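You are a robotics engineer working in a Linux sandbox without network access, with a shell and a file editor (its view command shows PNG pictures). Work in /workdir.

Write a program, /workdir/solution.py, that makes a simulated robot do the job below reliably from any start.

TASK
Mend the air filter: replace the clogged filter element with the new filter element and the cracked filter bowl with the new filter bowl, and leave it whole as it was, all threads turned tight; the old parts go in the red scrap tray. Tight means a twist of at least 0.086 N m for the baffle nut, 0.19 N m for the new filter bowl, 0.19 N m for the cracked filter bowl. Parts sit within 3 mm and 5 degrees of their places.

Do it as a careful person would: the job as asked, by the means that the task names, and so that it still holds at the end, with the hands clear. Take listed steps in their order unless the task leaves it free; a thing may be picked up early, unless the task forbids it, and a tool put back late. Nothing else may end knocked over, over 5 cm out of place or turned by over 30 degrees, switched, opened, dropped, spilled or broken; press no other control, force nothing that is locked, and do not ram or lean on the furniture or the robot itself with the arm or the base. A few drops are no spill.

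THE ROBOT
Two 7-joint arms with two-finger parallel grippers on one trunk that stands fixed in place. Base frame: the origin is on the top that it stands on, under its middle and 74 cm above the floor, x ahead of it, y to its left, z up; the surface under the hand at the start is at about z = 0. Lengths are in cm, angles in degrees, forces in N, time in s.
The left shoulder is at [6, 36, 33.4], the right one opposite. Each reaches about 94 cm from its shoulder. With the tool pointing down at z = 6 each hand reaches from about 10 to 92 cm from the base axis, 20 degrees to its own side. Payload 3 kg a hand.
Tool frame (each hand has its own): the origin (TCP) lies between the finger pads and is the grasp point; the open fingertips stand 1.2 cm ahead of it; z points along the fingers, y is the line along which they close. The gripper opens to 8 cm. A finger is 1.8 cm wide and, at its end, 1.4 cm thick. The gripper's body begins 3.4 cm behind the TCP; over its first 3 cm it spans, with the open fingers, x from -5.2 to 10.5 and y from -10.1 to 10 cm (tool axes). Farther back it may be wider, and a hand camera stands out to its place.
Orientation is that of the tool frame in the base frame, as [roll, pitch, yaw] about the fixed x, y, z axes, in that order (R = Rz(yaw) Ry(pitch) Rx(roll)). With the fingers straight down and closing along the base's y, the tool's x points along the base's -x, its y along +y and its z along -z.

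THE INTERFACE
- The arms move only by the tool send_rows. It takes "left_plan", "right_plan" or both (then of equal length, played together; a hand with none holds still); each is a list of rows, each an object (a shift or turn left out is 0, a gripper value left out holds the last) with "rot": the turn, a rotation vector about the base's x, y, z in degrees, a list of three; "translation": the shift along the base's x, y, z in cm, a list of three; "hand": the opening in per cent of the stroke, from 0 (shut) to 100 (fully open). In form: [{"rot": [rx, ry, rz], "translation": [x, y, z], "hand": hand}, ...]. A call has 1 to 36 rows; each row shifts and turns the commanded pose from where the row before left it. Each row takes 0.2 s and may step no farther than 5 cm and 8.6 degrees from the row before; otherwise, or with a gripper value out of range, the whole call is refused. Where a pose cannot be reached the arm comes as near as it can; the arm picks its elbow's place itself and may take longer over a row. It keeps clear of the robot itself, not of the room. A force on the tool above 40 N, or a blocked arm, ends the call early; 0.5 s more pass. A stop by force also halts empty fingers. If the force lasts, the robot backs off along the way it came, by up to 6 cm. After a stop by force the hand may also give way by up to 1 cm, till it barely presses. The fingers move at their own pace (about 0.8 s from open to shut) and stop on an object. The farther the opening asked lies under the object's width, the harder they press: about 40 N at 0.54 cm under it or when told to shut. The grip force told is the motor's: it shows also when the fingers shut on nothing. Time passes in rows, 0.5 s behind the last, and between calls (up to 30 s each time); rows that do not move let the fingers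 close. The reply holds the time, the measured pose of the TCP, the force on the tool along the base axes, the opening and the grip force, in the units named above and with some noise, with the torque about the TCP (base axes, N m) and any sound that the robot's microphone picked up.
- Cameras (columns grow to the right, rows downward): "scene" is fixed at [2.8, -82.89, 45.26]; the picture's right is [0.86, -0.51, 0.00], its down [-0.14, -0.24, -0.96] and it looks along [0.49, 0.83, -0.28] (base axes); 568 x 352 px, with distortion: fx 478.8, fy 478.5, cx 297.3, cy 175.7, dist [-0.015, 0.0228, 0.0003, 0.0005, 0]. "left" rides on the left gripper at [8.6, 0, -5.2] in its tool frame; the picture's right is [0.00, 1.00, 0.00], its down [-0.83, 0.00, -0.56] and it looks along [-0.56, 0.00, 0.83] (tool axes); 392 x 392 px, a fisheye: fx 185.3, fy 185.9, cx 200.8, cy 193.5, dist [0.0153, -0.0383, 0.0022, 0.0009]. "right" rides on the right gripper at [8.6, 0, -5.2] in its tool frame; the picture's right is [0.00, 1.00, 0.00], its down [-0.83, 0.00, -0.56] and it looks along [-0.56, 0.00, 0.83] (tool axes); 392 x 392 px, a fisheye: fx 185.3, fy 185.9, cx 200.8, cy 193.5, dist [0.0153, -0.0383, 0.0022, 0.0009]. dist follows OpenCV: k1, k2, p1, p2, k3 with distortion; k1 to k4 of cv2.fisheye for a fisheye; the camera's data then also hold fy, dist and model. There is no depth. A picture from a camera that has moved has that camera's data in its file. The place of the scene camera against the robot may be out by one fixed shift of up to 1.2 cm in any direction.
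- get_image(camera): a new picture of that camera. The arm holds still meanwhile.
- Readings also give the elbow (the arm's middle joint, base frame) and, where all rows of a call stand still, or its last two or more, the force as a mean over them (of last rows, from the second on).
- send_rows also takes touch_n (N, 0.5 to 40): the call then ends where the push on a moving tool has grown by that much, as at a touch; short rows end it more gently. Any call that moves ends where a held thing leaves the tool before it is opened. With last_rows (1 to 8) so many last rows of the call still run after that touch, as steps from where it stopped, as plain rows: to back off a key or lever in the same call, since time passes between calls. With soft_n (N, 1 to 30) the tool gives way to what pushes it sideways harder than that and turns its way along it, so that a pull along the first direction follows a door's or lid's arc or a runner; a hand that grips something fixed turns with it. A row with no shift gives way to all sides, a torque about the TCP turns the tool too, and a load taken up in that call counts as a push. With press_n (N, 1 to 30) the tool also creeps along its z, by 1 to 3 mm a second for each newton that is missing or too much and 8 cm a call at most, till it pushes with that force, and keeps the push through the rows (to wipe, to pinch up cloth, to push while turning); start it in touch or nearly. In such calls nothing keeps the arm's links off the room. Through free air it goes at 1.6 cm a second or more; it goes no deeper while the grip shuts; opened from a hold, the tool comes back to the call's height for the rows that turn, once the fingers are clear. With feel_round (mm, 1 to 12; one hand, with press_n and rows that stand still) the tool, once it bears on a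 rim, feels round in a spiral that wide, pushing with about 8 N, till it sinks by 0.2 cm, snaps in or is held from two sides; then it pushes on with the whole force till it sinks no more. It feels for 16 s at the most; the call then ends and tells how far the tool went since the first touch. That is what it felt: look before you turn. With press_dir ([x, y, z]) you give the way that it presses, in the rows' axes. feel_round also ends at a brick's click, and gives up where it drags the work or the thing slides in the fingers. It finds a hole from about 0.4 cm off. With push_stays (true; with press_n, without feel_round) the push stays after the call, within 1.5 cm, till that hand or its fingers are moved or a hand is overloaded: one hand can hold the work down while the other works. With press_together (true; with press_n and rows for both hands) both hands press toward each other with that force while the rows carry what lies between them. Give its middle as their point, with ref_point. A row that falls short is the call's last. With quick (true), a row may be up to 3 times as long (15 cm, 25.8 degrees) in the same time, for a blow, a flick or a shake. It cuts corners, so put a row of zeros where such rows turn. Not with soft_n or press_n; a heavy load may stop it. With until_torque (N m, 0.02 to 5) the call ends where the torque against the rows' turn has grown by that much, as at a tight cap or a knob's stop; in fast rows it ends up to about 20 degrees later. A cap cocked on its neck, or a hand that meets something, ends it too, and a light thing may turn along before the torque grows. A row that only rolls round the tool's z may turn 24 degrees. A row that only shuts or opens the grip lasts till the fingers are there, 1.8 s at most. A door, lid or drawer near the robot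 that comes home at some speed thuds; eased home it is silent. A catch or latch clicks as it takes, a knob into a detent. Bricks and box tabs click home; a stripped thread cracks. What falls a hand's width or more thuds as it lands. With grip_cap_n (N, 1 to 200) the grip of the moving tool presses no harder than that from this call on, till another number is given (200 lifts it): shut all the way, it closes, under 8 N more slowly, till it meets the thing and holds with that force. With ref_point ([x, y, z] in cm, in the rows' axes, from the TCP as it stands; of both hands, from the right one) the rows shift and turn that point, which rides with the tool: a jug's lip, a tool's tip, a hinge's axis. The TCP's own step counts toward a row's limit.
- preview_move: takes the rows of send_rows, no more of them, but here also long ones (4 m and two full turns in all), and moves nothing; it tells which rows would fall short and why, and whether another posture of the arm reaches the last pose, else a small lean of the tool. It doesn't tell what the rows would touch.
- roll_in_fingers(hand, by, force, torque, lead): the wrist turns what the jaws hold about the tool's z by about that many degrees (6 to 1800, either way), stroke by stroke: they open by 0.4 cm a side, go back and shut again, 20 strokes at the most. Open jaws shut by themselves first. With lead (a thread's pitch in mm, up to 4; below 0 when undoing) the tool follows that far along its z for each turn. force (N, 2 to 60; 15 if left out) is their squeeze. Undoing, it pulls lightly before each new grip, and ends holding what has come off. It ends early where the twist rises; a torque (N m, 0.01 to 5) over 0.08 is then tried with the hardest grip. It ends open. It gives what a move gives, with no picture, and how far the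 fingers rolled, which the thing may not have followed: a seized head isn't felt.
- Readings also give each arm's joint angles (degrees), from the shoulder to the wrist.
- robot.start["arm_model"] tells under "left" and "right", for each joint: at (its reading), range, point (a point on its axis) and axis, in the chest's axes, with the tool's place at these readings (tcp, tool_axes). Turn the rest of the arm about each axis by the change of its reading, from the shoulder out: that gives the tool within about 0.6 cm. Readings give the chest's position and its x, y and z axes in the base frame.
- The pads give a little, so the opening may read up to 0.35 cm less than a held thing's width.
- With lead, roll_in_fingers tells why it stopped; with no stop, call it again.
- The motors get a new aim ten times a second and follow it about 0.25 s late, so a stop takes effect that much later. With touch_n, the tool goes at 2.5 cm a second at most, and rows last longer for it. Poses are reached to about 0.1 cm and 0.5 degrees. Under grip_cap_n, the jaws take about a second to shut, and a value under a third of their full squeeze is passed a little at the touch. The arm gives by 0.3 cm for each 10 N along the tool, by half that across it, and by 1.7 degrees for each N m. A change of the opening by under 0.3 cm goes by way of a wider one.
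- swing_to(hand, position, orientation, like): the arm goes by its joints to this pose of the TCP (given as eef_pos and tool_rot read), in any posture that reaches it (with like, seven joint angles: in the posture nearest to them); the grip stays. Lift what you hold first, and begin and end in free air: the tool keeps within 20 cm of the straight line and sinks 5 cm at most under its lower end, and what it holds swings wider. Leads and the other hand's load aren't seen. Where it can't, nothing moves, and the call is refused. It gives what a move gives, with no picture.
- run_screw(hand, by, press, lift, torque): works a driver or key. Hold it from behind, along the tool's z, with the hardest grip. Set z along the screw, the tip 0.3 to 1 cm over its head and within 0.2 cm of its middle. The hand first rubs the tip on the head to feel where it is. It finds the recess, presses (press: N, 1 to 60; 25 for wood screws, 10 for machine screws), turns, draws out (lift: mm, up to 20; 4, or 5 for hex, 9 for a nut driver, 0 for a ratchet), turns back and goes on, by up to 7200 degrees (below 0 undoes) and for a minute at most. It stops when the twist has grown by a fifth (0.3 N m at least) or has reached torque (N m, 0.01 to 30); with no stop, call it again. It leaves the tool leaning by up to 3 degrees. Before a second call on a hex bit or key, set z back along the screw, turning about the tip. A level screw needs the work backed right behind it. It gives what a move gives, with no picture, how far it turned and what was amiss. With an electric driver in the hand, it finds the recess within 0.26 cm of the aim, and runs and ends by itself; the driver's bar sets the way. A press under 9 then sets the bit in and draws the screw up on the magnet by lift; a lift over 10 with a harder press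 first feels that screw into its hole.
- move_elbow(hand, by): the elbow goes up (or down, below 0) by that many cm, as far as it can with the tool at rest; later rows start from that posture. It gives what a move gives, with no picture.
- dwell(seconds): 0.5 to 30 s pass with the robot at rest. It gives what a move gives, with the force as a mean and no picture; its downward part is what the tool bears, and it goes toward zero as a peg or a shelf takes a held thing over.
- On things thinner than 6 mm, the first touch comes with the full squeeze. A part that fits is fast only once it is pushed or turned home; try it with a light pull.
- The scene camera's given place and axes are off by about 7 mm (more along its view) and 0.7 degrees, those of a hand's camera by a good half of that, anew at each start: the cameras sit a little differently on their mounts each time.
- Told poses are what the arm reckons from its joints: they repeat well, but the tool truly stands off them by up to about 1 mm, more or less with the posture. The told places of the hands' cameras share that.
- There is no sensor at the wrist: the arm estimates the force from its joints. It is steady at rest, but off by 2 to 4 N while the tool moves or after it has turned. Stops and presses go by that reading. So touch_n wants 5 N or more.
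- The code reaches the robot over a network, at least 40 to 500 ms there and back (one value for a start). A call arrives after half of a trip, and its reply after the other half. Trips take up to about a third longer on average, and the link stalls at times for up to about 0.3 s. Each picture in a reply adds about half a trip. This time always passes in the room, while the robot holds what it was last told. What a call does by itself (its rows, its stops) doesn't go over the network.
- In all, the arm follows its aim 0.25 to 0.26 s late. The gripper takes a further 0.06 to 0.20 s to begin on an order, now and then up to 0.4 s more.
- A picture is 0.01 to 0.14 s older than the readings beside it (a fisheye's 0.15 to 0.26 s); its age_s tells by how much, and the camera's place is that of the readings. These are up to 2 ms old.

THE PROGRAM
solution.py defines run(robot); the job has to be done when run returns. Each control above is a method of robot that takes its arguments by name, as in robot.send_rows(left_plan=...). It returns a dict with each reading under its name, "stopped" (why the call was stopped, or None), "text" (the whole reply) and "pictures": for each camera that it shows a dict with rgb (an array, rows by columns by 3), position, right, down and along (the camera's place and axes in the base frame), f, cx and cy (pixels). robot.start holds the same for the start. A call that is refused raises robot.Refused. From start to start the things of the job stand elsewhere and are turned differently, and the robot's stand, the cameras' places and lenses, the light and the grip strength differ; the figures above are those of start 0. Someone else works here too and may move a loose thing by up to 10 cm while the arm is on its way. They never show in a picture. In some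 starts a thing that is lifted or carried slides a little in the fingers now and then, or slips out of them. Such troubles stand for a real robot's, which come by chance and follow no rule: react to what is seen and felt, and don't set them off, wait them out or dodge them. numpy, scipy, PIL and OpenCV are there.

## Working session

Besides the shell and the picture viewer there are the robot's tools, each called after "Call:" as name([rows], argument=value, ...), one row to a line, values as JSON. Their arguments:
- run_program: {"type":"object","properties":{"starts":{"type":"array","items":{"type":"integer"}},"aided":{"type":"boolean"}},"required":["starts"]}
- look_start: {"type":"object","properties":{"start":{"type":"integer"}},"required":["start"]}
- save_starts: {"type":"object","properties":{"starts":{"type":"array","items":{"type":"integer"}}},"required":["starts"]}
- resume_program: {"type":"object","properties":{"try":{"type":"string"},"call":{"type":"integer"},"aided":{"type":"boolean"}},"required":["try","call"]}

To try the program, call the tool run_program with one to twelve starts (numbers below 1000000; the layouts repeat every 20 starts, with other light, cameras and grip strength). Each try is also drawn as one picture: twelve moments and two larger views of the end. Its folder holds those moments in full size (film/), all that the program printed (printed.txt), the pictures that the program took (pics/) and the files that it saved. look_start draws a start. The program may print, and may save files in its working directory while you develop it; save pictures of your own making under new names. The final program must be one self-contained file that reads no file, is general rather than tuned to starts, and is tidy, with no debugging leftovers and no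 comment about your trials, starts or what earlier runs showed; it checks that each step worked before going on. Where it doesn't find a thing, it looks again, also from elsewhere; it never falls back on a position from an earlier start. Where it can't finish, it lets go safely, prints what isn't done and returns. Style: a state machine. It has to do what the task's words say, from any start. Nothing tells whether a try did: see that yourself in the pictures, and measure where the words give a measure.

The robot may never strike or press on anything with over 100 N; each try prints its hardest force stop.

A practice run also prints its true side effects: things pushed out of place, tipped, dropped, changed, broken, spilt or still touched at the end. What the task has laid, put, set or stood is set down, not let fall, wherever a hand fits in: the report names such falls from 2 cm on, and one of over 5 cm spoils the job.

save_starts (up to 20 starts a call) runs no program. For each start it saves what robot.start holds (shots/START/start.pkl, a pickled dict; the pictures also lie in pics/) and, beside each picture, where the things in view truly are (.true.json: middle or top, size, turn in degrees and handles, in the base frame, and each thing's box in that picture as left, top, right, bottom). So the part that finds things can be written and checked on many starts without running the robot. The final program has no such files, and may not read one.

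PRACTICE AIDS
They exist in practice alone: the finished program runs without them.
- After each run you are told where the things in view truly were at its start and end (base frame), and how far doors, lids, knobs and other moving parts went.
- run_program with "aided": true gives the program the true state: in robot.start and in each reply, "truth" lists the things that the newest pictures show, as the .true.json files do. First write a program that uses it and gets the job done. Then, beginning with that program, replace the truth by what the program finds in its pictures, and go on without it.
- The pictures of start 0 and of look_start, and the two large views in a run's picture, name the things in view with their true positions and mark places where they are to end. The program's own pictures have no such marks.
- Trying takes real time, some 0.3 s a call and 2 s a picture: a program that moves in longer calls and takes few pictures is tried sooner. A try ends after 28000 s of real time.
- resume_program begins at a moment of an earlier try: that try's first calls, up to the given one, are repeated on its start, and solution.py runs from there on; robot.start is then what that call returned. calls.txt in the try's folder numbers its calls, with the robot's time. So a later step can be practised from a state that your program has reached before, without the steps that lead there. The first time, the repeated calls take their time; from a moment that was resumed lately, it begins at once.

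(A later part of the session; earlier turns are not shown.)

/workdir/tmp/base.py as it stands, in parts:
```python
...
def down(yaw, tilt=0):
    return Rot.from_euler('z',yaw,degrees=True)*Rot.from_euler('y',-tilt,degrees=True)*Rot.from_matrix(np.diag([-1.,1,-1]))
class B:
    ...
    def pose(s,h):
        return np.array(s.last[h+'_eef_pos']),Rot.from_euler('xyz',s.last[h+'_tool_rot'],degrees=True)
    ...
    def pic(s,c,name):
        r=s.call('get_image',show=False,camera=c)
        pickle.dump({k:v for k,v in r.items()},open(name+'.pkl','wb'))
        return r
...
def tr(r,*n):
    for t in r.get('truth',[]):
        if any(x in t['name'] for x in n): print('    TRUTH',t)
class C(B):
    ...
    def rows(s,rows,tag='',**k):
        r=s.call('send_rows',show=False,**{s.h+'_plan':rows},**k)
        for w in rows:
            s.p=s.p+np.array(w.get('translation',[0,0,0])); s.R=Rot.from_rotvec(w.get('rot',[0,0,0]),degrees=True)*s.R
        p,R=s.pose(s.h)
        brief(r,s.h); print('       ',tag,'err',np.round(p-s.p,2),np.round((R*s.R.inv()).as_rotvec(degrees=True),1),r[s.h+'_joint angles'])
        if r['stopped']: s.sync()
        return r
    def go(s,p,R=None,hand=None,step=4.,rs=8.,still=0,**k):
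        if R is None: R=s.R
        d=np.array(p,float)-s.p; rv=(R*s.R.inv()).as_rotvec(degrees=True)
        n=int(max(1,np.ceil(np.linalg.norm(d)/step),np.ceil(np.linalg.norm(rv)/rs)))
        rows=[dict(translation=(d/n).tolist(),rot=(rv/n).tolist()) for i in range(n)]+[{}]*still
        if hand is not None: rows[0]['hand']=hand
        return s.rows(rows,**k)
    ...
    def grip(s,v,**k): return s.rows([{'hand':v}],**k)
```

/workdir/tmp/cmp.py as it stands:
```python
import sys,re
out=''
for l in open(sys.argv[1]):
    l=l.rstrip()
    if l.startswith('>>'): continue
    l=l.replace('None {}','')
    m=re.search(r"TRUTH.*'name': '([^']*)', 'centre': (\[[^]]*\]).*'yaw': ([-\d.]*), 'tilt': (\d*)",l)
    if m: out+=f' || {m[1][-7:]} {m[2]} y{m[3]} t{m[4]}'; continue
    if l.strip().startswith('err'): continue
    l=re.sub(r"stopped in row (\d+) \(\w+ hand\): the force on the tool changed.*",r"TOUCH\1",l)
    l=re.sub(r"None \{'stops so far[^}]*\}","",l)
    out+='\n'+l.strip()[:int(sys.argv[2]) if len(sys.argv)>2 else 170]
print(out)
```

View /workdir/tmp/a.png

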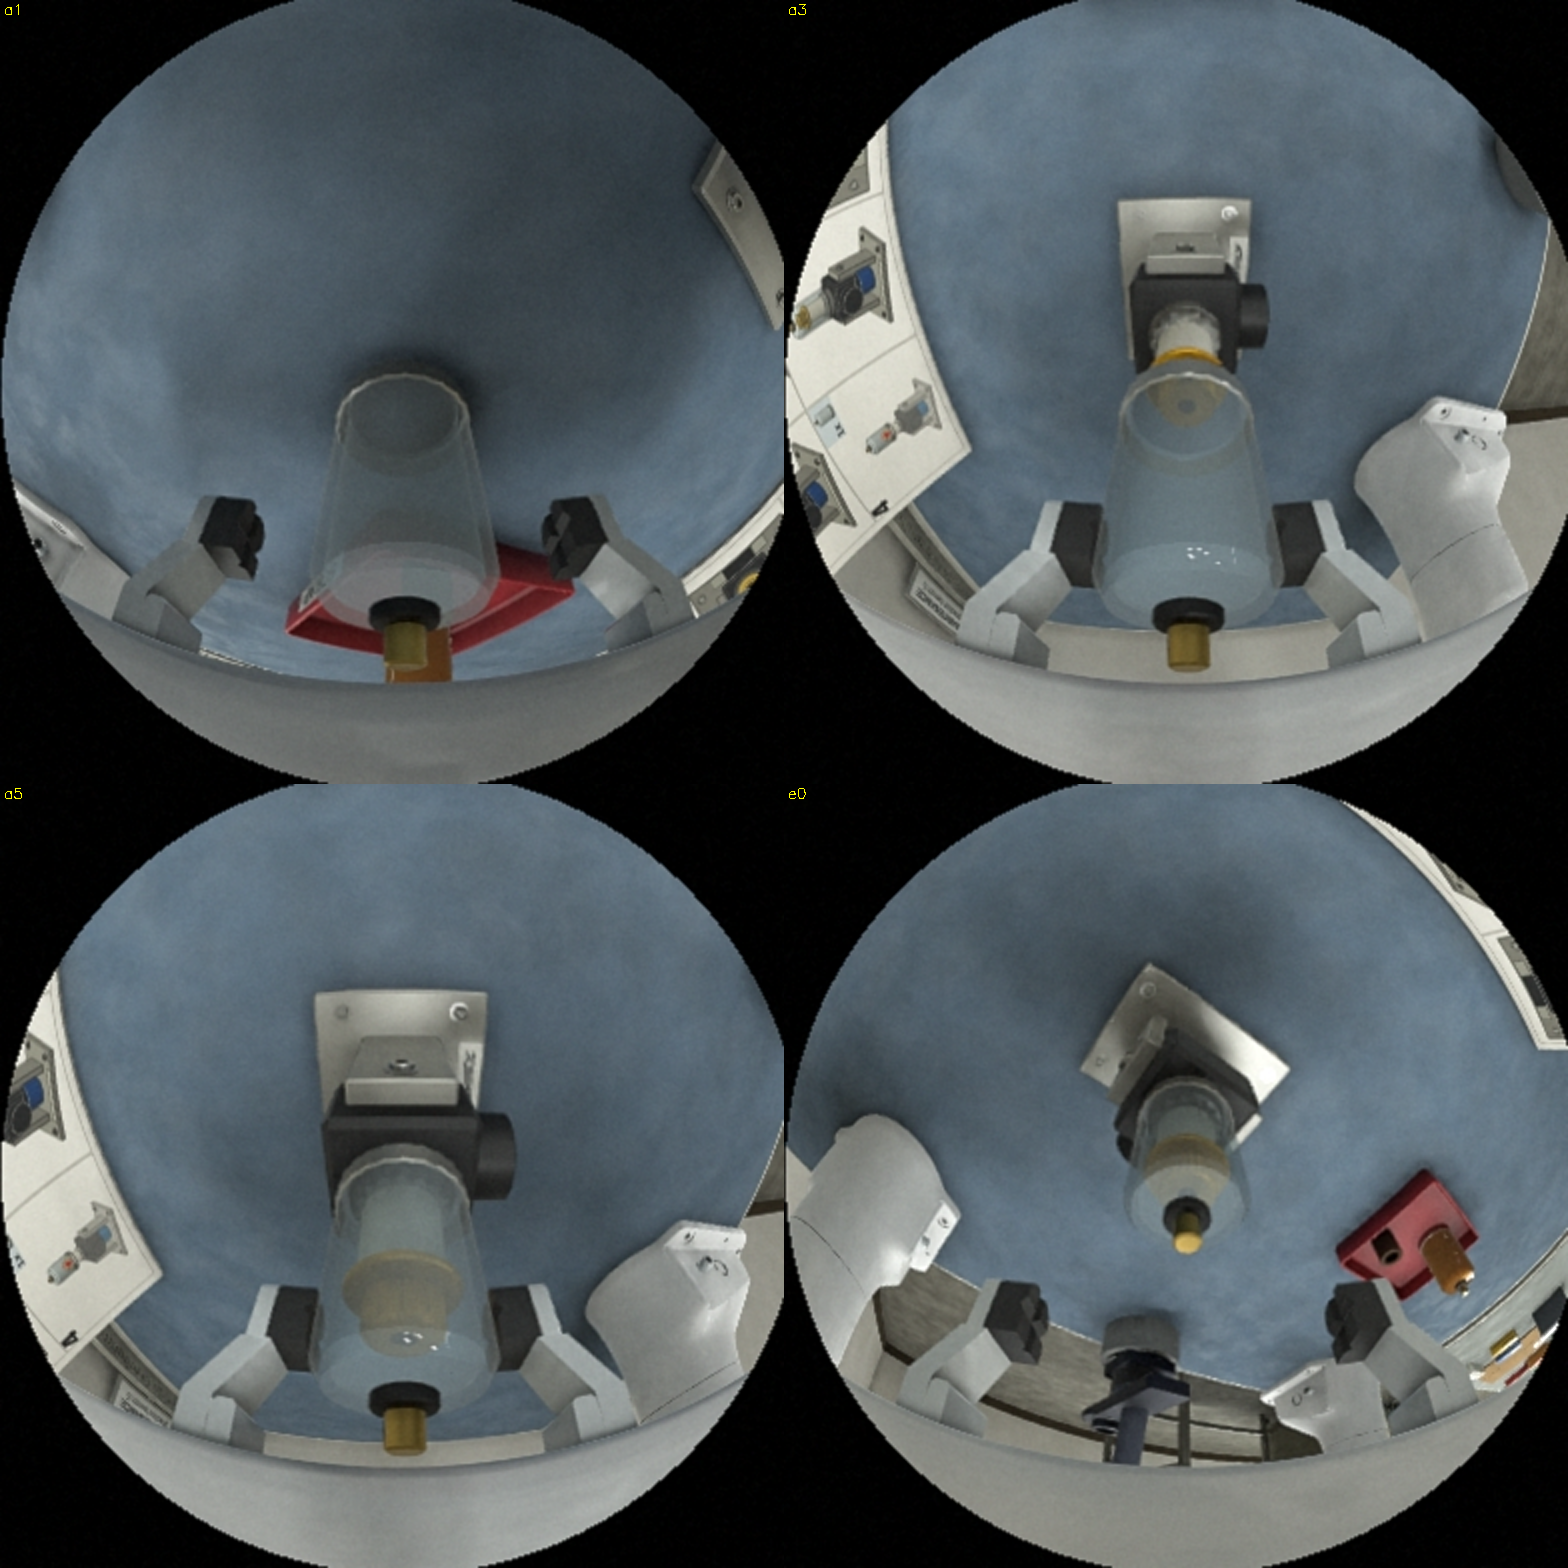

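```bash
cd /workdir; sed -n '208,226p' runs/008_start0/calls.txt | tr '\n' ';'; cat tmp/base.py > solution.py; cat >> solution.py <<'E'
def run(robot):
    b=C(robot)
    b.p=np.array([32,16,17.5]); b.R=down(0)
    def probe(name,zhi,zlo,offs,st=.1,tn=8):
        for o in offs:
            c=np.array([32+o[0],16+o[1]])
            b.go([*c,zhi],step=1,still=1)
            b.go([*c,zlo],step=st,touch_n=tn,still=2)
            r=b.pic('left','v'); tr(r,name); print('OFF',o,b.last['left_eef_pos'])
            b.go([*b.p[:2],zhi],step=1)
    b.go([32,16,14],step=1)
    probe('new filter el',14,12.65,[(0,0),(0,.1),(0,.2),(0,-.3),(0,.4),(.1,0),(-.2,0),(.3,0)])
    b.go([32,16,14]); b.go([32,16,12.75],step=.2,touch_n=8); b.grip(60); b.go([32,16,20]); r=b.pic('left','a6');tr(r,'new filter el')
    b.go([42,-2,20]); b.go([42,-2,6]); b.go([42,-2,1.7],step=1.5); b.grip(0,grip_cap_n=20)
    b.go([42,-2,20]); b.go([32,16,20]); b.go([32,16,17]); 
    probe('nut',16.7,15.75,[(0,0),(0,.05),(0,-.1),(0,.15),(0,-.2),(0,.3),(0,0),(.05,0),(-.1,0),(.15,0),(-.2,0),(.3,0),(0,0)])
E
```

```text
208 358.2 s send_rows;209 360.1 s send_rows;210 360.3 s get_image;211 361.5 s send_rows;212 361.6 s get_image;213 363.9 s send_rows;214 365.5 s send_rows;215 365.6 s get_image;216 367.7 s send_rows;217 369.1 s send_rows;218 369.2 s get_image;219 370.7 s send_rows;220 370.8 s get_image;221 372.6 s send_rows;222 372.7 s get_image;223 373.7 s send_rows;224 374.7 s send_rows;225 374.7 s get_image;226 376.6 s send_rows;
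```

Call:
resume_program(try="008_start0", call=217, aided=true)

```text
start 0: the program ran to its end; ended at 478 s after 97 calls; force stops 0; side effects: fr baffle is still touched; picture: runs/011_start0/film.png
truly, at the start (base frame, cm): new filter element middle [50.5, 12.1, 1.6], turned 72.0 degrees; new filter bowl middle [23.9, -2.9, 4.3], turned 43.0 degrees; cracked filter bowl middle [32.0, 16.0, 13.3], turned -90.0 degrees; red scrap tray top [32.0, -15.0, 0.4], turned -90.0 degrees; leaflet middle [65.7, 12.3, 13.3], turned -88.0 degrees
truly, at the end (base frame, cm): new filter element middle [32.0, 16.0, 12.0], turned 71.0 degrees; baffle nut middle [32.0, 16.0, 15.4], turned -8.0 degrees; new filter bowl middle [23.9, -2.9, 4.3], turned 43.0 degrees; clogged filter element middle [30.0, -10.9, 2.0], turned 180.0 degrees; cracked filter bowl middle [33.9, -18.0, 4.7], turned -87.0 degrees; red scrap tray top [32.0, -15.0, 0.4], turned -90.0 degrees; leaflet middle [65.7, 12.3, 13.3], turned -88.0 degrees; red scrap tray middle [32.0, -15.0, 1.3], turned -90.0 degrees
26]
>> send_rows {} real 0.7 pics []
    470.2 [31.89, 16.0, 16.65] [-179.6, -0.2, 180.0] F [-2.6, -0.4, 0.1] T [0.0, -0.18, -0.06] w 2.14 19.2 None {}
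         err [-0.06 -0.03 -0.05] [-0.   0.1 -0.1] [19.5, -21.1, 21.8, 168.5, 15.4, 32.1, 26.9]
>> send_rows {} real 0.8 pics []
    471.2 [32.19, 15.95, 16.66] [-179.6, -0.2, -179.9] F [-0.5, -1.0, -1.0] T [0.08, 0.04, 0.01] w 2.14 19.3 None {}
         err [-0.11 -0.05 -0.04] [-0.   0.1 -0. ] [19.2, -20.6, 21.8, 168.0, 15.1, 31.9, 26.9]
>> send_rows {'touch_n': 8} real 1.2 pics []
    472.8 [32.23, 15.95, 16.59] [-179.6, -0.2, -179.9] F [1.8, -0.1, 1.2] T [0.04, 0.23, -0.06] w 2.14 19.6 stopped in row 5 (left hand): the force on the tool changed by as much as was asked; the commanded pose now lies on the row's line, as far along as the tool got {}
         err [-0.07 -0.05  0.84] [-0.   0.1 -0. ] [19.1, -20.4, 21.8, 167.9, 15.0, 31.8, 26.9]
>> get_image {'camera': 'left'} real 0.9 pics ['left']
    TRUTH {'name': 'baffle nut', 'centre': [32.2, 15.9, 15.4], 'size': [3.3, 3.3, 1.6], 'yaw': -8.0, 'tilt': 2, 'foot_top_z': [14.5, 16.2]}
OFF (0.3, 0) [32.23, 15.95, 16.59]
>> send_rows {} real 0.7 pics []
    473.6 [32.24, 15.93, 16.71] [-179.6, -0.1, -179.9] F [-1.4, -0.8, -0.1] T [0.08, -0.01, -0.08] w 2.14 18.9 None {}
         err [ 0.01 -0.02  0.01] [ 0.  -0.1  0. ] [19.1, -20.6, 21.8, 167.9, 15.0, 32.1, 26.9]
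>> send_rows {} real 0.7 pics []
    474.6 [31.99, 16.0, 16.69] [-179.6, -0.2, -179.9] F [-0.3, -0.6, -1.9] T [0.05, 0.05, -0.08] w 2.14 19.8 None {}
         err [-0.01  0.   -0.01] [0. 0. 0.] [19.4, -21.1, 21.8, 168.4, 15.3, 32.1, 26.9]
>> send_rows {'touch_n': 8} real 1.9 pics []
    477.1 [32.01, 15.98, 16.22] [-179.6, -0.2, -179.9] F [-1.6, -0.4, 1.2] T [-0.06, -0.26, -0.01] w 2.14 18.7 stopped in row 9 (left hand): the force on the tool changed by as much as was asked; the commanded pose now lies on the row's line, as far along as the tool got {}
         err [ 0.01 -0.02  0.47] [0. 0. 0.] [19.3, -20.0, 22.0, 168.4, 15.2, 31.0, 27.0]
>> get_image {'camera': 'left'} real 0.9 pics ['left']
    TRUTH {'name': 'baffle nut', 'centre': [32.0, 16.0, 15.0], 'size': [3.3, 3.3, 1.6], 'yaw': -8.0, 'tilt': 0, 'foot_top_z': [14.2, 15.8]}
OFF (0, 0) [32.01, 15.98, 16.22]
>> send_rows {} real 0.7 pics []
    477.9 [32.01, 15.97, 16.67] [-179.6, -0.1, 180.0] F [1.4, 2.0, 2.1] T [-0.27, -0.05, 0.05] w 2.14 18.9 None {}
         err [ 0.   -0.01 -0.03] [ 0.  -0.1 -0.1] [19.4, -21.0, 21.8, 168.3, 15.3, 32.0, 26.9]
```

```bash
cd /workdir; R=runs/011_start0; python3 tmp/cmp.py $R/printed.txt 220 | grep -B1 -E 'OFF' | grep -v '^--' | cut -c1-200
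```

```text
374.9 [32.04, 16.0, 12.8] [-180.0, 0.0, -179.7] F [0.3, 0.3, 1.7] T [-0.08, 0.11, 0.0] w 2.56 12.4 TOUCH14 || element [32.0, 16.0, 12.0] y72.0 t0
OFF (0, 0) [32.04, 16.0, 12.8]
380.3 [32.02, 16.04, 12.78] [-179.9, 0.2, -179.8] F [0.5, 2.6, -0.8] T [-0.43, -0.08, -0.02] w 2.56 12.0 TOUCH14 || element [32.0, 16.0, 12.0] y72.0 t0
OFF (0, 0.1) [32.02, 16.04, 12.78]
386.9 [32.03, 16.05, 12.78] [-179.7, 0.0, -179.9] F [-0.2, 1.3, 1.0] T [-0.18, 0.03, 0.09] w 2.56 12.5 TOUCH15 || element [32.0, 16.1, 12.0] y72.0 t0
OFF (0, 0.2) [32.03, 16.05, 12.78]
391.7 [32.0, 15.81, 13.3] [-180.0, 0.0, -179.8] F [0.2, 1.5, 1.2] T [-0.22, 0.14, 0.15] w 2.56 12.5 TOUCH10 || element [32.0, 15.8, 12.5] y72.0 t0
OFF (0, -0.3) [32.0, 15.81, 13.3]
396.5 [32.04, 16.2, 13.22] [-179.1, 0.0, -179.9] F [-0.8, -0.6, 1.5] T [-0.2, -0.2, -0.02] w 2.56 12.3 TOUCH12 || element [32.0, 16.2, 12.5] y72.0 t1
OFF (0, 0.4) [32.04, 16.2, 13.22]
400.9 [32.08, 16.1, 13.13] [-179.6, -0.3, -179.9] F [-1.2, -1.5, 0.8] T [0.03, -0.29, 0.19] w 2.56 11.9 TOUCH10 || element [32.0, 16.1, 12.4] y72.0 t1
OFF (0.1, 0) [32.08, 16.1, 13.13]
406.4 [31.87, 15.97, 13.16] [-179.6, 0.3, -179.9] F [1.2, -0.3, 0.7] T [0.01, 0.09, -0.04] w 2.56 11.8 TOUCH12 || element [31.8, 16.0, 12.4] y71.0 t2
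OFF (-0.2, 0) [31.87, 15.97, 13.16]
411.0 [32.16, 16.01, 13.25] [-179.8, 0.1, -180.0] F [1.4, -0.7, 2.0] T [0.06, 0.32, -0.12] w 2.56 12.0 TOUCH9 || element [32.1, 16.0, 12.5] y71.0 t1
OFF (0.3, 0) [32.16, 16.01, 13.25]
430.4 [32.11, 16.03, 16.0] [-179.6, -0.2, -179.9] F [-1.1, 0.5, 2.4] T [-0.09, 0.0, -0.01] w 2.14 19.3 TOUCH10 || fle nut [32.0, 16.0, 15.0] y-5.0 t0
OFF (0, 0) [32.11, 16.03, 16.0]
434.3 [32.02, 16.01, 16.17] [-179.6, -0.1, 180.0] F [2.3, -1.9, 0.7] T [0.03, 0.16, 0.01] w 2.14 19.5 TOUCH7 || fle nut [32.0, 16.0, 15.0] y-7.0 t0
OFF (0, 0.05) [32.02, 16.01, 16.17]
438.1 [31.97, 16.0, 16.28] [-179.6, -0.2, -179.9] F [1.8, -1.6, 4.0] T [0.22, 0.21, -0.12] w 2.14 19.6 TOUCH7 || fle nut [32.0, 16.0, 15.0] y-7.0 t0
OFF (0, -0.1) [31.97, 16.0, 16.28]
441.9 [31.99, 16.04, 16.3] [-179.6, -0.2, -179.9] F [-1.9, 0.9, 2.8] T [-0.05, -0.24, 0.17] w 2.14 19.8 TOUCH7 || fle nut [32.0, 16.0, 15.0] y-7.0 t0
OFF (0, 0.15) [31.99, 16.04, 16.3]
445.3 [31.98, 15.87, 16.61] [-179.6, -0.2, -179.9] F [0.0, 1.5, 2.1] T [-0.09, -0.08, 0.01] w 2.14 19.4 TOUCH4 || fle nut [32.0, 15.9, 15.3] y-7.0 t0
OFF (0, -0.2) [31.98, 15.87, 16.61]
448.5 [32.06, 16.22, 16.68] [-179.6, -0.2, -179.9] F [2.7, 1.8, 0.0] T [-0.2, 0.25, 0.04] w 2.14 19.8 TOUCH4 || fle nut [32.1, 16.2, 15.4] y-7.0 t0
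OFF (0, 0.3) [32.06, 16.22, 16.68]
452.6 [31.99, 16.06, 16.3] [-179.6, -0.2, -179.9] F [0.4, -1.2, 0.2] T [0.02, -0.06, 0.06] w 2.14 19.6 TOUCH9 || fle nut [32.0, 16.0, 15.0] y-7.0 t0
OFF (0, 0) [31.99, 16.06, 16.3]
456.6 [31.99, 16.02, 16.28] [-179.6, -0.2, -179.9] F [1.7, -1.5, -0.1] T [0.18, 0.27, -0.01] w 2.14 19.3 TOUCH8 || fle nut [32.0, 16.0, 15.0] y-7.0 t0
OFF (0.05, 0) [31.99, 16.02, 16.28]
460.7 [31.96, 15.98, 16.27] [-179.6, -0.1, -179.9] F [-0.5, -0.7, 3.3] T [0.0, -0.18, 0.03] w 2.14 20.0 TOUCH8 || fle nut [32.0, 16.0, 15.0] y-7.0 t0
OFF (-0.1, 0) [31.96, 15.98, 16.27]
465.1 [32.04, 16.0, 16.26] [-179.6, -0.2, -179.9] F [1.9, 1.1, 0.2] T [-0.22, 0.2, 0.05] w 2.14 19.1 TOUCH9 || fle nut [32.0, 16.0, 15.0] y-8.0 t0
OFF (0.15, 0) [32.04, 16.0, 16.26]
469.3 [31.95, 16.03, 16.26] [-179.6, -0.1, -179.9] F [-1.0, -1.0, -0.1] T [0.24, -0.09, 0.14] w 2.14 19.0 TOUCH9 || fle nut [32.0, 16.0, 15.0] y-8.0 t0
OFF (-0.2, 0) [31.95, 16.03, 16.26]
472.8 [32.23, 15.95, 16.59] [-179.6, -0.2, -179.9] F [1.8, -0.1, 1.2] T [0.04, 0.23, -0.06] w 2.14 19.6 TOUCH5 || fle nut [32.2, 15.9, 15.4] y-8.0 t2
OFF (0.3, 0) [32.23, 15.95, 16.59]
477.1 [32.01, 15.98, 16.22] [-179.6, -0.2, -179.9] F [-1.6, -0.4, 1.2] T [-0.06, -0.26, -0.01] w 2.14 18.7 TOUCH9 || fle nut [32.0, 16.0, 15.0] y-8.0 t0
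OFF (0, 0) [32.01, 15.98, 16.22]
```

```bash
cd /workdir; cat tmp/base.py > solution.py; cat >> solution.py <<'E'
def run(robot):
    b=C(robot)
    def pv(h,pts):
        p,R=b.pose(h); rows=[]
        for q,yaw in pts:
            Rn=down(yaw); rows.append(dict(translation=(np.array(q)-p).tolist(),rot=(Rn*R.inv()).as_rotvec(degrees=True).tolist())); p=np.array(q,float); R=Rn
        t=time.time()
        try:
            r=robot.preview_move(**{h+'_plan':rows})
            print(h,pts,'%.1f'%(time.time()-t),'\n   ',{k:v for k,v in r.items() if k not in('text','truth','pictures')})
        except robot.Refused as e: print('REF',e)
    for q in [(17,21,15),(17,16,15),(22,16,15),(12,6,15),(1.5,10.1,2.4),(9.3,1.1,2.4),(8.7,20.1,2.4),(7.7,-17.3,3),(17,-20,3),(33.9,33.2,5.8)]:
        for h in ['left','right']:
            for yaw in [0,90,-90]:
                pv(h,[((q[0]+8,q[1],30),yaw),((q[0],q[1],25),yaw),(q,yaw)])
E
```

```text
(no output)
```

Call:
run_program(starts=[14], aided=true)

```text
start 14: the program ran to its end; ended at 13 s after 60 calls; force stops 0; side effects: none; picture: runs/012_start14/film.png
truly, at the start (base frame, cm): new filter element middle [1.5, 10.1, 1.6], turned 51.0 degrees; new filter bowl middle [18.1, -2.0, 4.3], turned 71.0 degrees; cracked filter bowl middle [17.0, 11.0, 13.3], turned -90.0 degrees; red scrap tray top [17.0, -20.0, 0.4], turned -90.0 degrees; leaflet middle [45.0, 14.6, 13.3], turned -79.0 degrees
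truly, at the end (base frame, cm): new filter element middle [1.5, 10.1, 1.6], turned 51.0 degrees; new filter bowl middle [18.1, -2.0, 4.3], turned 71.0 degrees; cracked filter bowl middle [17.0, 11.0, 13.3], turned -90.0 degrees; red scrap tray top [17.0, -20.0, 0.4], turned -90.0 degrees; leaflet middle [45.0, 14.6, 13.3], turned -79.0 degrees
and would fall short': "row 1, 2, 3 (row 1: the arm would meet the robot's body; short by 2.9 cm and 7.0 degrees; another posture of the arm reaches the last pose)"}
left [((25, -20, 30), -90), ((17, -20, 25), -90), ((17, -20, 3), -90)] 0.6 
    {'stopped': None, 'left hand would fall short': 'row 2 (row 2: the arm would meet the other arm; short by 0.6 cm and 0.0 degrees; another posture of the arm reaches the last pose)'}
right [((25, -20, 30), 0), ((17, -20, 25), 0), ((17, -20, 3), 0)] 0.4 
    {'stopped': None, 'right hand would fall short': 'row 2, 3 (row 2: joint 2, 4 at its end (1 is at the shoulder); short by 2.5 cm and 0.0 degrees; another posture of the arm reaches the last pose)'}
right [((25, -20, 30), 90), ((17, -20, 25), 90), ((17, -20, 3), 90)] 0.5 
    {'stopped': None, 'right hand would fall short': 'row 2, 3 (row 2: joint 2, 4 at its end (1 is at the shoulder); short by 2.5 cm and 0.0 degrees; another posture of the arm reaches the last pose)'}
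right [((25, -20, 30), -90), ((17, -20, 25), -90), ((17, -20, 3), -90)] 0.5 
    {'stopped': None, 'right hand would fall short': 'row 2, 3 (row 2: joint 2, 4 at its end (1 is at the shoulder); short by 2.5 cm and 0.0 degrees; another posture of the arm reaches the last pose)'}
left [((41.9, 33.2, 30), 0), ((33.9, 33.2, 25), 0), ((33.9, 33.2, 5.8), 0)] 0.6 
    {'stopped': None, 'every row is in reach': ''}
left [((41.9, 33.2, 30), 90), ((33.9, 33.2, 25), 90), ((33.9, 33.2, 5.8), 90)] 0.5 
    {'stopped': None, 'every row is in reach': ''}
left [((41.9, 33.2, 30), -90), ((33.9, 33.2, 25), -90), ((33.9, 33.2, 5.8), -90)] 0.6 
    {'stopped': None, 'every row is in reach': ''}
right [((41.9, 33.2, 30), 0), ((33.9, 33.2, 25), 0), ((33.9, 33.2, 5.8), 0)] 0.9 
    {'stopped': None, 'right hand would fall short': 'row 1, 2, 3 (row 1: the arm would meet the other arm; short by 37.2 cm and 0.0 degrees; another posture of the arm reaches the last pose)'}
right [((41.9, 33.2, 30), 90), ((33.9, 33.2, 25), 90), ((33.9, 33.2, 5.8), 90)] 0.9 
    {'stopped': None, 'right hand would fall short': 'row 1, 2, 3 (row 1: the arm would meet the other arm; short by 37.3 cm and 48.0 degrees; another posture of the arm reaches the last pose)'}
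right [((41.9, 33.2, 30), -90), ((33.9, 33.2, 25), -90), ((33.9, 33.2, 5.8), -90)] 0.8 
    {'stopped': None, 'right hand would fall short': 'row 1, 2, 3 (row 1: the arm would meet the other arm; short by 37.2 cm and 48.0 degrees; another posture of the arm reaches the last pose)'}
```

```bash
cd /workdir; paste - - < runs/012_start14/printed.txt | sed -E "s/\[\(\([^)]*\), [-0-9]*\), \(\([^)]*\), [-0-9]*\), //; s/\{'stopped': None, //; s/ hand would fall short//; s/another posture of the arm reaches the last pose/ALT/" | cut -c1-230; python3 - <<'E'
import pickle
for s in (0,14):
    d=pickle.load(open(f'/workdir/shots/{s}/start.pkl','rb')); print(d['arm_model'])
E
```

```text
left ((17, 21, 15), 0)] 0.5 	    'left': "row 2, 3 (row 2: the arm would meet the robot's body; short by 3.8 cm and 0.0 degrees; ALT)"}
left ((17, 21, 15), 90)] 0.6 	    'left': "row 2, 3 (row 2: the arm would meet the robot's body; short by 3.7 cm and 0.0 degrees; ALT)"}
left ((17, 21, 15), -90)] 0.7 	    'left': "row 2, 3 (row 2: the arm would meet the robot's body; short by 4.4 cm and 0.0 degrees; ALT)"}
right ((17, 21, 15), 0)] 0.7 	    'right': 'row 1, 2, 3 (row 1: the arm would meet the other arm; short by 25.2 cm and 0.0 degrees; ALT)'}
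right ((17, 21, 15), 90)] 0.8 	    'right': 'row 1, 2, 3 (row 1: the arm would meet the other arm; short by 25.2 cm and 38.0 degrees; ALT)'}
right ((17, 21, 15), -90)] 0.7 	    'right': 'row 1, 2, 3 (row 1: the arm would meet the other arm; short by 25.2 cm and 38.0 degrees; ALT)'}
left ((17, 16, 15), 0)] 0.5 	    'left': 'row 3 (row 3: joint 2, 4 at its end (1 is at the shoulder); short by 8.1 cm and 0.0 degrees; ALT)'}
left ((17, 16, 15), 90)] 0.6 	    'left': 'row 3 (row 3: joint 2, 4 at its end (1 is at the shoulder); short by 8.1 cm and 0.0 degrees; ALT)'}
left ((17, 16, 15), -90)] 0.6 	    'left': 'row 3 (row 3: joint 2, 4 at its end (1 is at the shoulder); short by 8.1 cm and 0.0 degrees; ALT)'}
right ((17, 16, 15), 0)] 0.7 	    'right': 'row 1, 2 (row 1: the arm would meet the other arm; short by 18.8 cm and 0.0 degrees; ALT)'}
right ((17, 16, 15), 90)] 0.7 	    'right': 'row 1, 2 (row 1: the arm would meet the other arm; short by 18.8 cm and 30.0 degrees; ALT)'}
right ((17, 16, 15), -90)] 0.9 	    'right': 'row 1, 2, 3 (row 1: the arm would meet the other arm; short by 18.8 cm and 31.0 degrees; ALT)'}
left ((22, 16, 15), 0)] 0.2 	    'every row is in reach': ''}
left ((22, 16, 15), 90)] 0.4 	    'every row is in reach': ''}
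left ((22, 16, 15), -90)] 0.3 	    'every row is in reach': ''}
right ((22, 16, 15), 0)] 1.2 	    'right': 'row 1, 2, 3 (row 1: the arm would meet the other arm; short by 20.9 cm and 0.0 degrees; ALT)'}
right ((22, 16, 15), 90)] 0.8 	    'right': 'row 1, 2, 3 (row 1: the arm would meet the other arm; short by 20.9 cm and 35.0 degrees; ALT)'}
right ((22, 16, 15), -90)] 0.9 	    'right': 'row 1, 2, 3 (row 1: the arm would meet the other arm; short by 20.9 cm and 35.0 degrees; ALT)'}
left ((12, 6, 15), 0)] 0.2 	    'every row is in reach': ''}
left ((12, 6, 15), 90)] 0.7 	    'left': "row 3 (row 3: the arm would meet the robot's body; short by 3.1 cm and 0.0 degrees; ALT)"}
left ((12, 6, 15), -90)] 0.3 	    'every row is in reach': ''}
right ((12, 6, 15), 0)] 0.3 	    'every row is in reach': ''}
right ((12, 6, 15), 90)] 0.3 	    'every row is in reach': ''}
right ((12, 6, 15), -90)] 1.3 	    'right': "row 1, 2, 3 (row 1: the arm would meet the robot's body; short by 0.8 cm and 2.0 degrees; ALT)"}
left ((1.5, 10.1, 2.4), 0)] 1.1 	    'left': "row 3 (row 3: the arm would meet the robot's body; short by 12.1 cm and 0.0 degrees; no clear posture reaches the last pose from here)"}
left ((1.5, 10.1, 2.4), 90)] 0.6 	    'left': 'row 2, 3 (row 2: joint 2, 7 at its end (1 is at the shoulder); short by 7.9 cm and 0.0 degrees; no clear posture reaches the last pose from here; it does with the tool turned by [-21.
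left ((1.5, 10.1, 2.4), -90)] 0.3 	    'every row is in reach': ''}
right ((1.5, 10.1, 2.4), 0)] 0.8 	    'right': "row 2, 3 (row 2: the arm would meet the robot's body; short by 3.5 cm and 0.0 degrees; no clear posture reaches the last pose from here)"}
right ((1.5, 10.1, 2.4), 90)] 0.8 	    'right': "row 2, 3 (row 2: the arm would meet the robot's body; short by 2.2 cm and 0.0 degrees; no clear posture reaches the last pose from here; it does with the tool turned by [-21.0, -21.
right ((1.5, 10.1, 2.4), -90)] 0.7 	    'right': "row 1, 2, 3 (row 1: the arm would meet the robot's body; short by 8.2 cm and 13.0 degrees; ALT)"}
left ((9.3, 1.1, 2.4), 0)] 0.6 	    'left': "row 3 (row 3: the arm would meet the robot's body; short by 16.5 cm and 0.0 degrees; no clear posture reaches the last pose from here; it does with the tool turned by [-21.0, 21.0, 0.0]
left ((9.3, 1.1, 2.4), 90)] 0.6 	    'left': "row 2, 3 (row 2: the arm would meet the robot's body; short by 6.6 cm and 0.0 degrees; no clear posture reaches the last pose from here)"}
left ((9.3, 1.1, 2.4), -90)] 0.7 	    'left': "row 3 (row 3: the arm would meet the robot's body; short by 15.1 cm and 0.0 degrees; no clear posture reaches the last pose from here)"}
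right ((9.3, 1.1, 2.4), 0)] 0.6 	    'right': "row 3 (row 3: the arm would meet the robot's body; short by 16.7 cm and 0.0 degrees; no clear posture reaches the last pose from here; it does with the tool turned by [-21.0, 21.0, 0.
right ((9.3, 1.1, 2.4), 90)] 1.2 	    'right': "row 3 (row 3: the arm would meet the robot's body; short by 15.3 cm and 0.0 degrees; no clear posture reaches the last pose from here)"}
right ((9.3, 1.1, 2.4), -90)] 1.2 	    'right': "row 2, 3 (row 2: the arm would meet the robot's body; short by 9.4 cm and 0.0 degrees; no clear posture reaches the last pose from here)"}
left ((8.7, 20.1, 2.4), 0)] 1.0 	    'left': 'row 2, 3 (row 2: joint 2, 4 at its end (1 is at the shoulder); short by 7.6 cm and 0.0 degrees; no clear posture reaches the last pose from here)'}
left ((8.7, 20.1, 2.4), 90)] 0.9 	    'left': 'row 2, 3 (row 2: joint 4 at its end (1 is at the shoulder); short by 8.1 cm and 0.0 degrees; ALT)'}
left ((8.7, 20.1, 2.4), -90)] 1.0 	    'left': 'row 2, 3 (row 2: joint 2, 4 at its end (1 is at the shoulder); short by 8.0 cm and 0.0 degrees; no clear posture reaches the last pose from here)'}
right ((8.7, 20.1, 2.4), 0)] 1.4 	    'right': 'row 2, 3 (row 2: the arm would meet the other arm; short by 4.6 cm and 0.0 degrees; no clear posture reaches the last pose from here)'}
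right ((8.7, 20.1, 2.4), 90)] 1.5 	    'right': 'row 2, 3 (row 2: the arm would meet the other arm; short by 4.6 cm and 0.0 degrees; ALT)'}
right ((8.7, 20.1, 2.4), -90)] 1.2 	    'right': "row 1, 2, 3 (row 1: the arm would meet the robot's body; short by 7.5 cm and 11.0 degrees; no clear posture reaches the last pose from here)"}
left ((7.7, -17.3, 3), 0)] 1.3 	    'left': 'row 2, 3 (row 2: the arm would meet the other arm; short by 7.4 cm and 0.0 degrees; no clear posture reaches the last pose from here; it does with the tool turned by [-30.0, 0.0, 0.0] d
left ((7.7, -17.3, 3), 90)] 0.9 	    'left': "row 1, 2, 3 (row 1: the arm would meet the robot's body; short by 5.2 cm and 11.0 degrees; no clear posture reaches the last pose from here; it does with the tool turned by [-30.0, 0.0
left ((7.7, -17.3, 3), -90)] 0.7 	    'left': 'row 2, 3 (row 2: the arm would meet the other arm; short by 4.1 cm and 0.0 degrees; ALT)'}
right ((7.7, -17.3, 3), 0)] 0.5 	    'right': 'row 2, 3 (row 2: joint 2, 4 at its end (1 is at the shoulder); short by 5.1 cm and 0.0 degrees; no clear posture reaches the last pose from here; it does with the tool turned by [-30.
right ((7.7, -17.3, 3), 90)] 1.1 	    'right': 'row 2, 3 (row 2: joint 2, 4 at its end (1 is at the shoulder); short by 4.9 cm and 0.0 degrees; no clear posture reaches the last pose from here; it does with the tool turned by [-21
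right ((7.7, -17.3, 3), -90)] 0.5 	    'right': 'row 2, 3 (row 2: joint 2, 4 at its end (1 is at the shoulder); short by 4.9 cm and 0.0 degrees; ALT)'}
left ((17, -20, 3), 0)] 0.4 	    'every row is in reach': ''}
left ((17, -20, 3), 90)] 0.5 	    'left': "row 1, 2, 3 (row 1: the arm would meet the robot's body; short by 2.9 cm and 7.0 degrees; ALT)"}
left ((17, -20, 3), -90)] 0.6 	    'left': 'row 2 (row 2: the arm would meet the other arm; short by 0.6 cm and 0.0 degrees; ALT)'}
right ((17, -20, 3), 0)] 0.4 	    'right': 'row 2, 3 (row 2: joint 2, 4 at its end (1 is at the shoulder); short by 2.5 cm and 0.0 degrees; ALT)'}
right ((17, -20, 3), 90)] 0.5 	    'right': 'row 2, 3 (row 2: joint 2, 4 at its end (1 is at the shoulder); short by 2.5 cm and 0.0 degrees; ALT)'}
right ((17, -20, 3), -90)] 0.5 	    'right': 'row 2, 3 (row 2: joint 2, 4 at its end (1 is at the shoulder); short by 2.5 cm and 0.0 degrees; ALT)'}
left ((33.9, 33.2, 5.8), 0)] 0.6 	    'every row is in reach': ''}
left ((33.9, 33.2, 5.8), 90)] 0.5 	    'every row is in reach': ''}
left ((33.9, 33.2, 5.8), -90)] 0.6 	    'every row is in reach': ''}
right ((33.9, 33.2, 5.8), 0)] 0.9 	    'right': 'row 1, 2, 3 (row 1: the arm would meet the other arm; short by 37.2 cm and 0.0 degrees; ALT)'}
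right ((33.9, 33.2, 5.8), 90)] 0.9 	    'right': 'row 1, 2, 3 (row 1: the arm would meet the other arm; short by 37.3 cm and 48.0 degrees; ALT)'}
right ((33.9, 33.2, 5.8), -90)] 0.8 	    'right': 'row 1, 2, 3 (row 1: the arm would meet the other arm; short by 37.2 cm and 48.0 degrees; ALT)'}
{'left': {'at': [5.03, -5.78, 4.43, 123.69, 0.51, 62.05, 9.24], 'range': [[-164.0, 164.0], [-99.0, 99.0], [-164.0, 164.0], [6.0, 174.0], [-164.0, 164.0], [-33.0, 179.0], [-209.0, 119.0]], 'point': [[6.0, 36.0, 0.0], [6.0, 36.0, 0.0], [2.83, 36.28, 31.44], [10.93, 34.93, 32.27], [48.22, 28.81, 21.57], [48.22, 28.81, 21.57], [56.91, 27.41, 10.88]], 'axis': [[0.0, 0.0, -1.0], [0.0877, 0.9962, 0.0], [0.1003, -0.0088, -0.9949], [0.1639, 0.9864, 0.0078], [-0.8722, 0.1413, 0.4684], [0.1599, 0.9871, 0.0], [-0.0003, 0.0001, 1.0]], 'slides': [False, False, False, False, False, False, False], 'tcp': [56.91, 27.4, 0.88], 'tool_axes': [[-1.0, -0.0008, -0.0003], [-0.0008, 1.0, -0.0001], [0.0003, -0.0001, -1.0]]}, 'right': {'at': [1.44, -6.82, 3.1, 118.75, 0.39, 68.03, 4.31], 'range': [[-164.0, 164.0], [-99.0, 99.0], [-164.0, 164.0], [6.0, 174.0], [-164.0, 164.0], [-33.0, 179.0], [-209.0, 119.0]], 'point': [[6.0, -36.0, 0.0], [6.0, -36.0, 0.0], [2.25, -36.09, 31.38], [10.42, -35.44, 32.36], [49.0, -32.43, 25.66], [49.0, -32.43, 25.66], [57.78, -31.76, 14.97]], 'axis': [[0.0, 0.0, 1.0], [-0.0252, 0.9997, 0.0], [-0.1186, -0.003, 0.9929], [-0.0788, 0.9969, -0.0064], [0.9249, 0.0707, -0.3736], [-0.0763, 0.9971, -0.0001], [0.0006, -0.0001, -1.0]], 'slides': [False, False, False, False, False, False, False], 'tcp': [57.79, -31.76, 4.97], 'tool_axes': [[-1.0, -0.0011, -0.0006], [-0.0011, 1.0, -0.0001], [0.0006, -0.0001, -1.0]]}}
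{'left': {'at': [28.27, -8.54, 6.35, 116.46, 1.03, 71.97, 34.27], 'range': [[-164.0, 164.0], [-99.0, 99.0], [-164.0, 164.0], [6.0, 174.0], [-164.0, 164.0], [-33.0, 179.0], [-209.0, 119.0]], 'point': [[6.0, 36.0, 0.0], [6.0, 36.0, 0.0], [1.87, 38.22, 31.25], [8.57, 33.58, 32.47], [40.79, 11.47, 28.47], [40.79, 11.47, 28.47], [48.07, 6.51, 17.78]], 'axis': [[0.0, 0.0, -1.0], [0.4736, 0.8807, 0.0], [0.1308, -0.0704, -0.9889], [0.5671, 0.8235, 0.0164], [-0.7863, 0.5354, 0.3085], [0.5626, 0.8267, -0.0006], [-0.0005, 0.0011, 1.0]], 'slides': [False, False, False, False, False, False, False], 'tcp': [48.08, 6.5, 7.78], 'tool_axes': [[-1.0, -0.0006, -0.0005], [-0.0006, 1.0, -0.0011], [0.0005, -0.0011, -1.0]]}, 'right': {'at': [0.71, -36.19, -1.29, 143.86, -0.79, 72.42, -0.21], 'range': [[-164.0, 164.0], [-99.0, 99.0], [-164.0, 164.0], [6.0, 174.0], [-164.0, 164.0], [-33.0, 179.0], [-209.0, 119.0]], 'point': [[6.0, -36.0, 0.0], [6.0, -36.0, 0.0], [-12.66, -36.23, 25.51], [-6.0, -36.33, 30.38], [33.09, -36.51, 26.58], [33.09, -36.51, 26.58], [41.88, -36.53, 15.86]], 'axis': [[0.0, 0.0, 1.0], [-0.0123, 0.9999, 0.0], [-0.5904, -0.0073, 0.8071], [0.0059, 0.9999, 0.0133], [0.9528, -0.0016, -0.3036], [0.0017, 1.0, 0.0003], [-0.0017, 0.0003, -1.0]], 'slides': [False, False, False, False, False, False, False], 'tcp': [41.86, -36.52, 5.86], 'tool_axes': [[-1.0, -0.002, 0.0017], [-0.002, 1.0, 0.0003], [-0.0017, 0.0003, -1.0]]}}
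```

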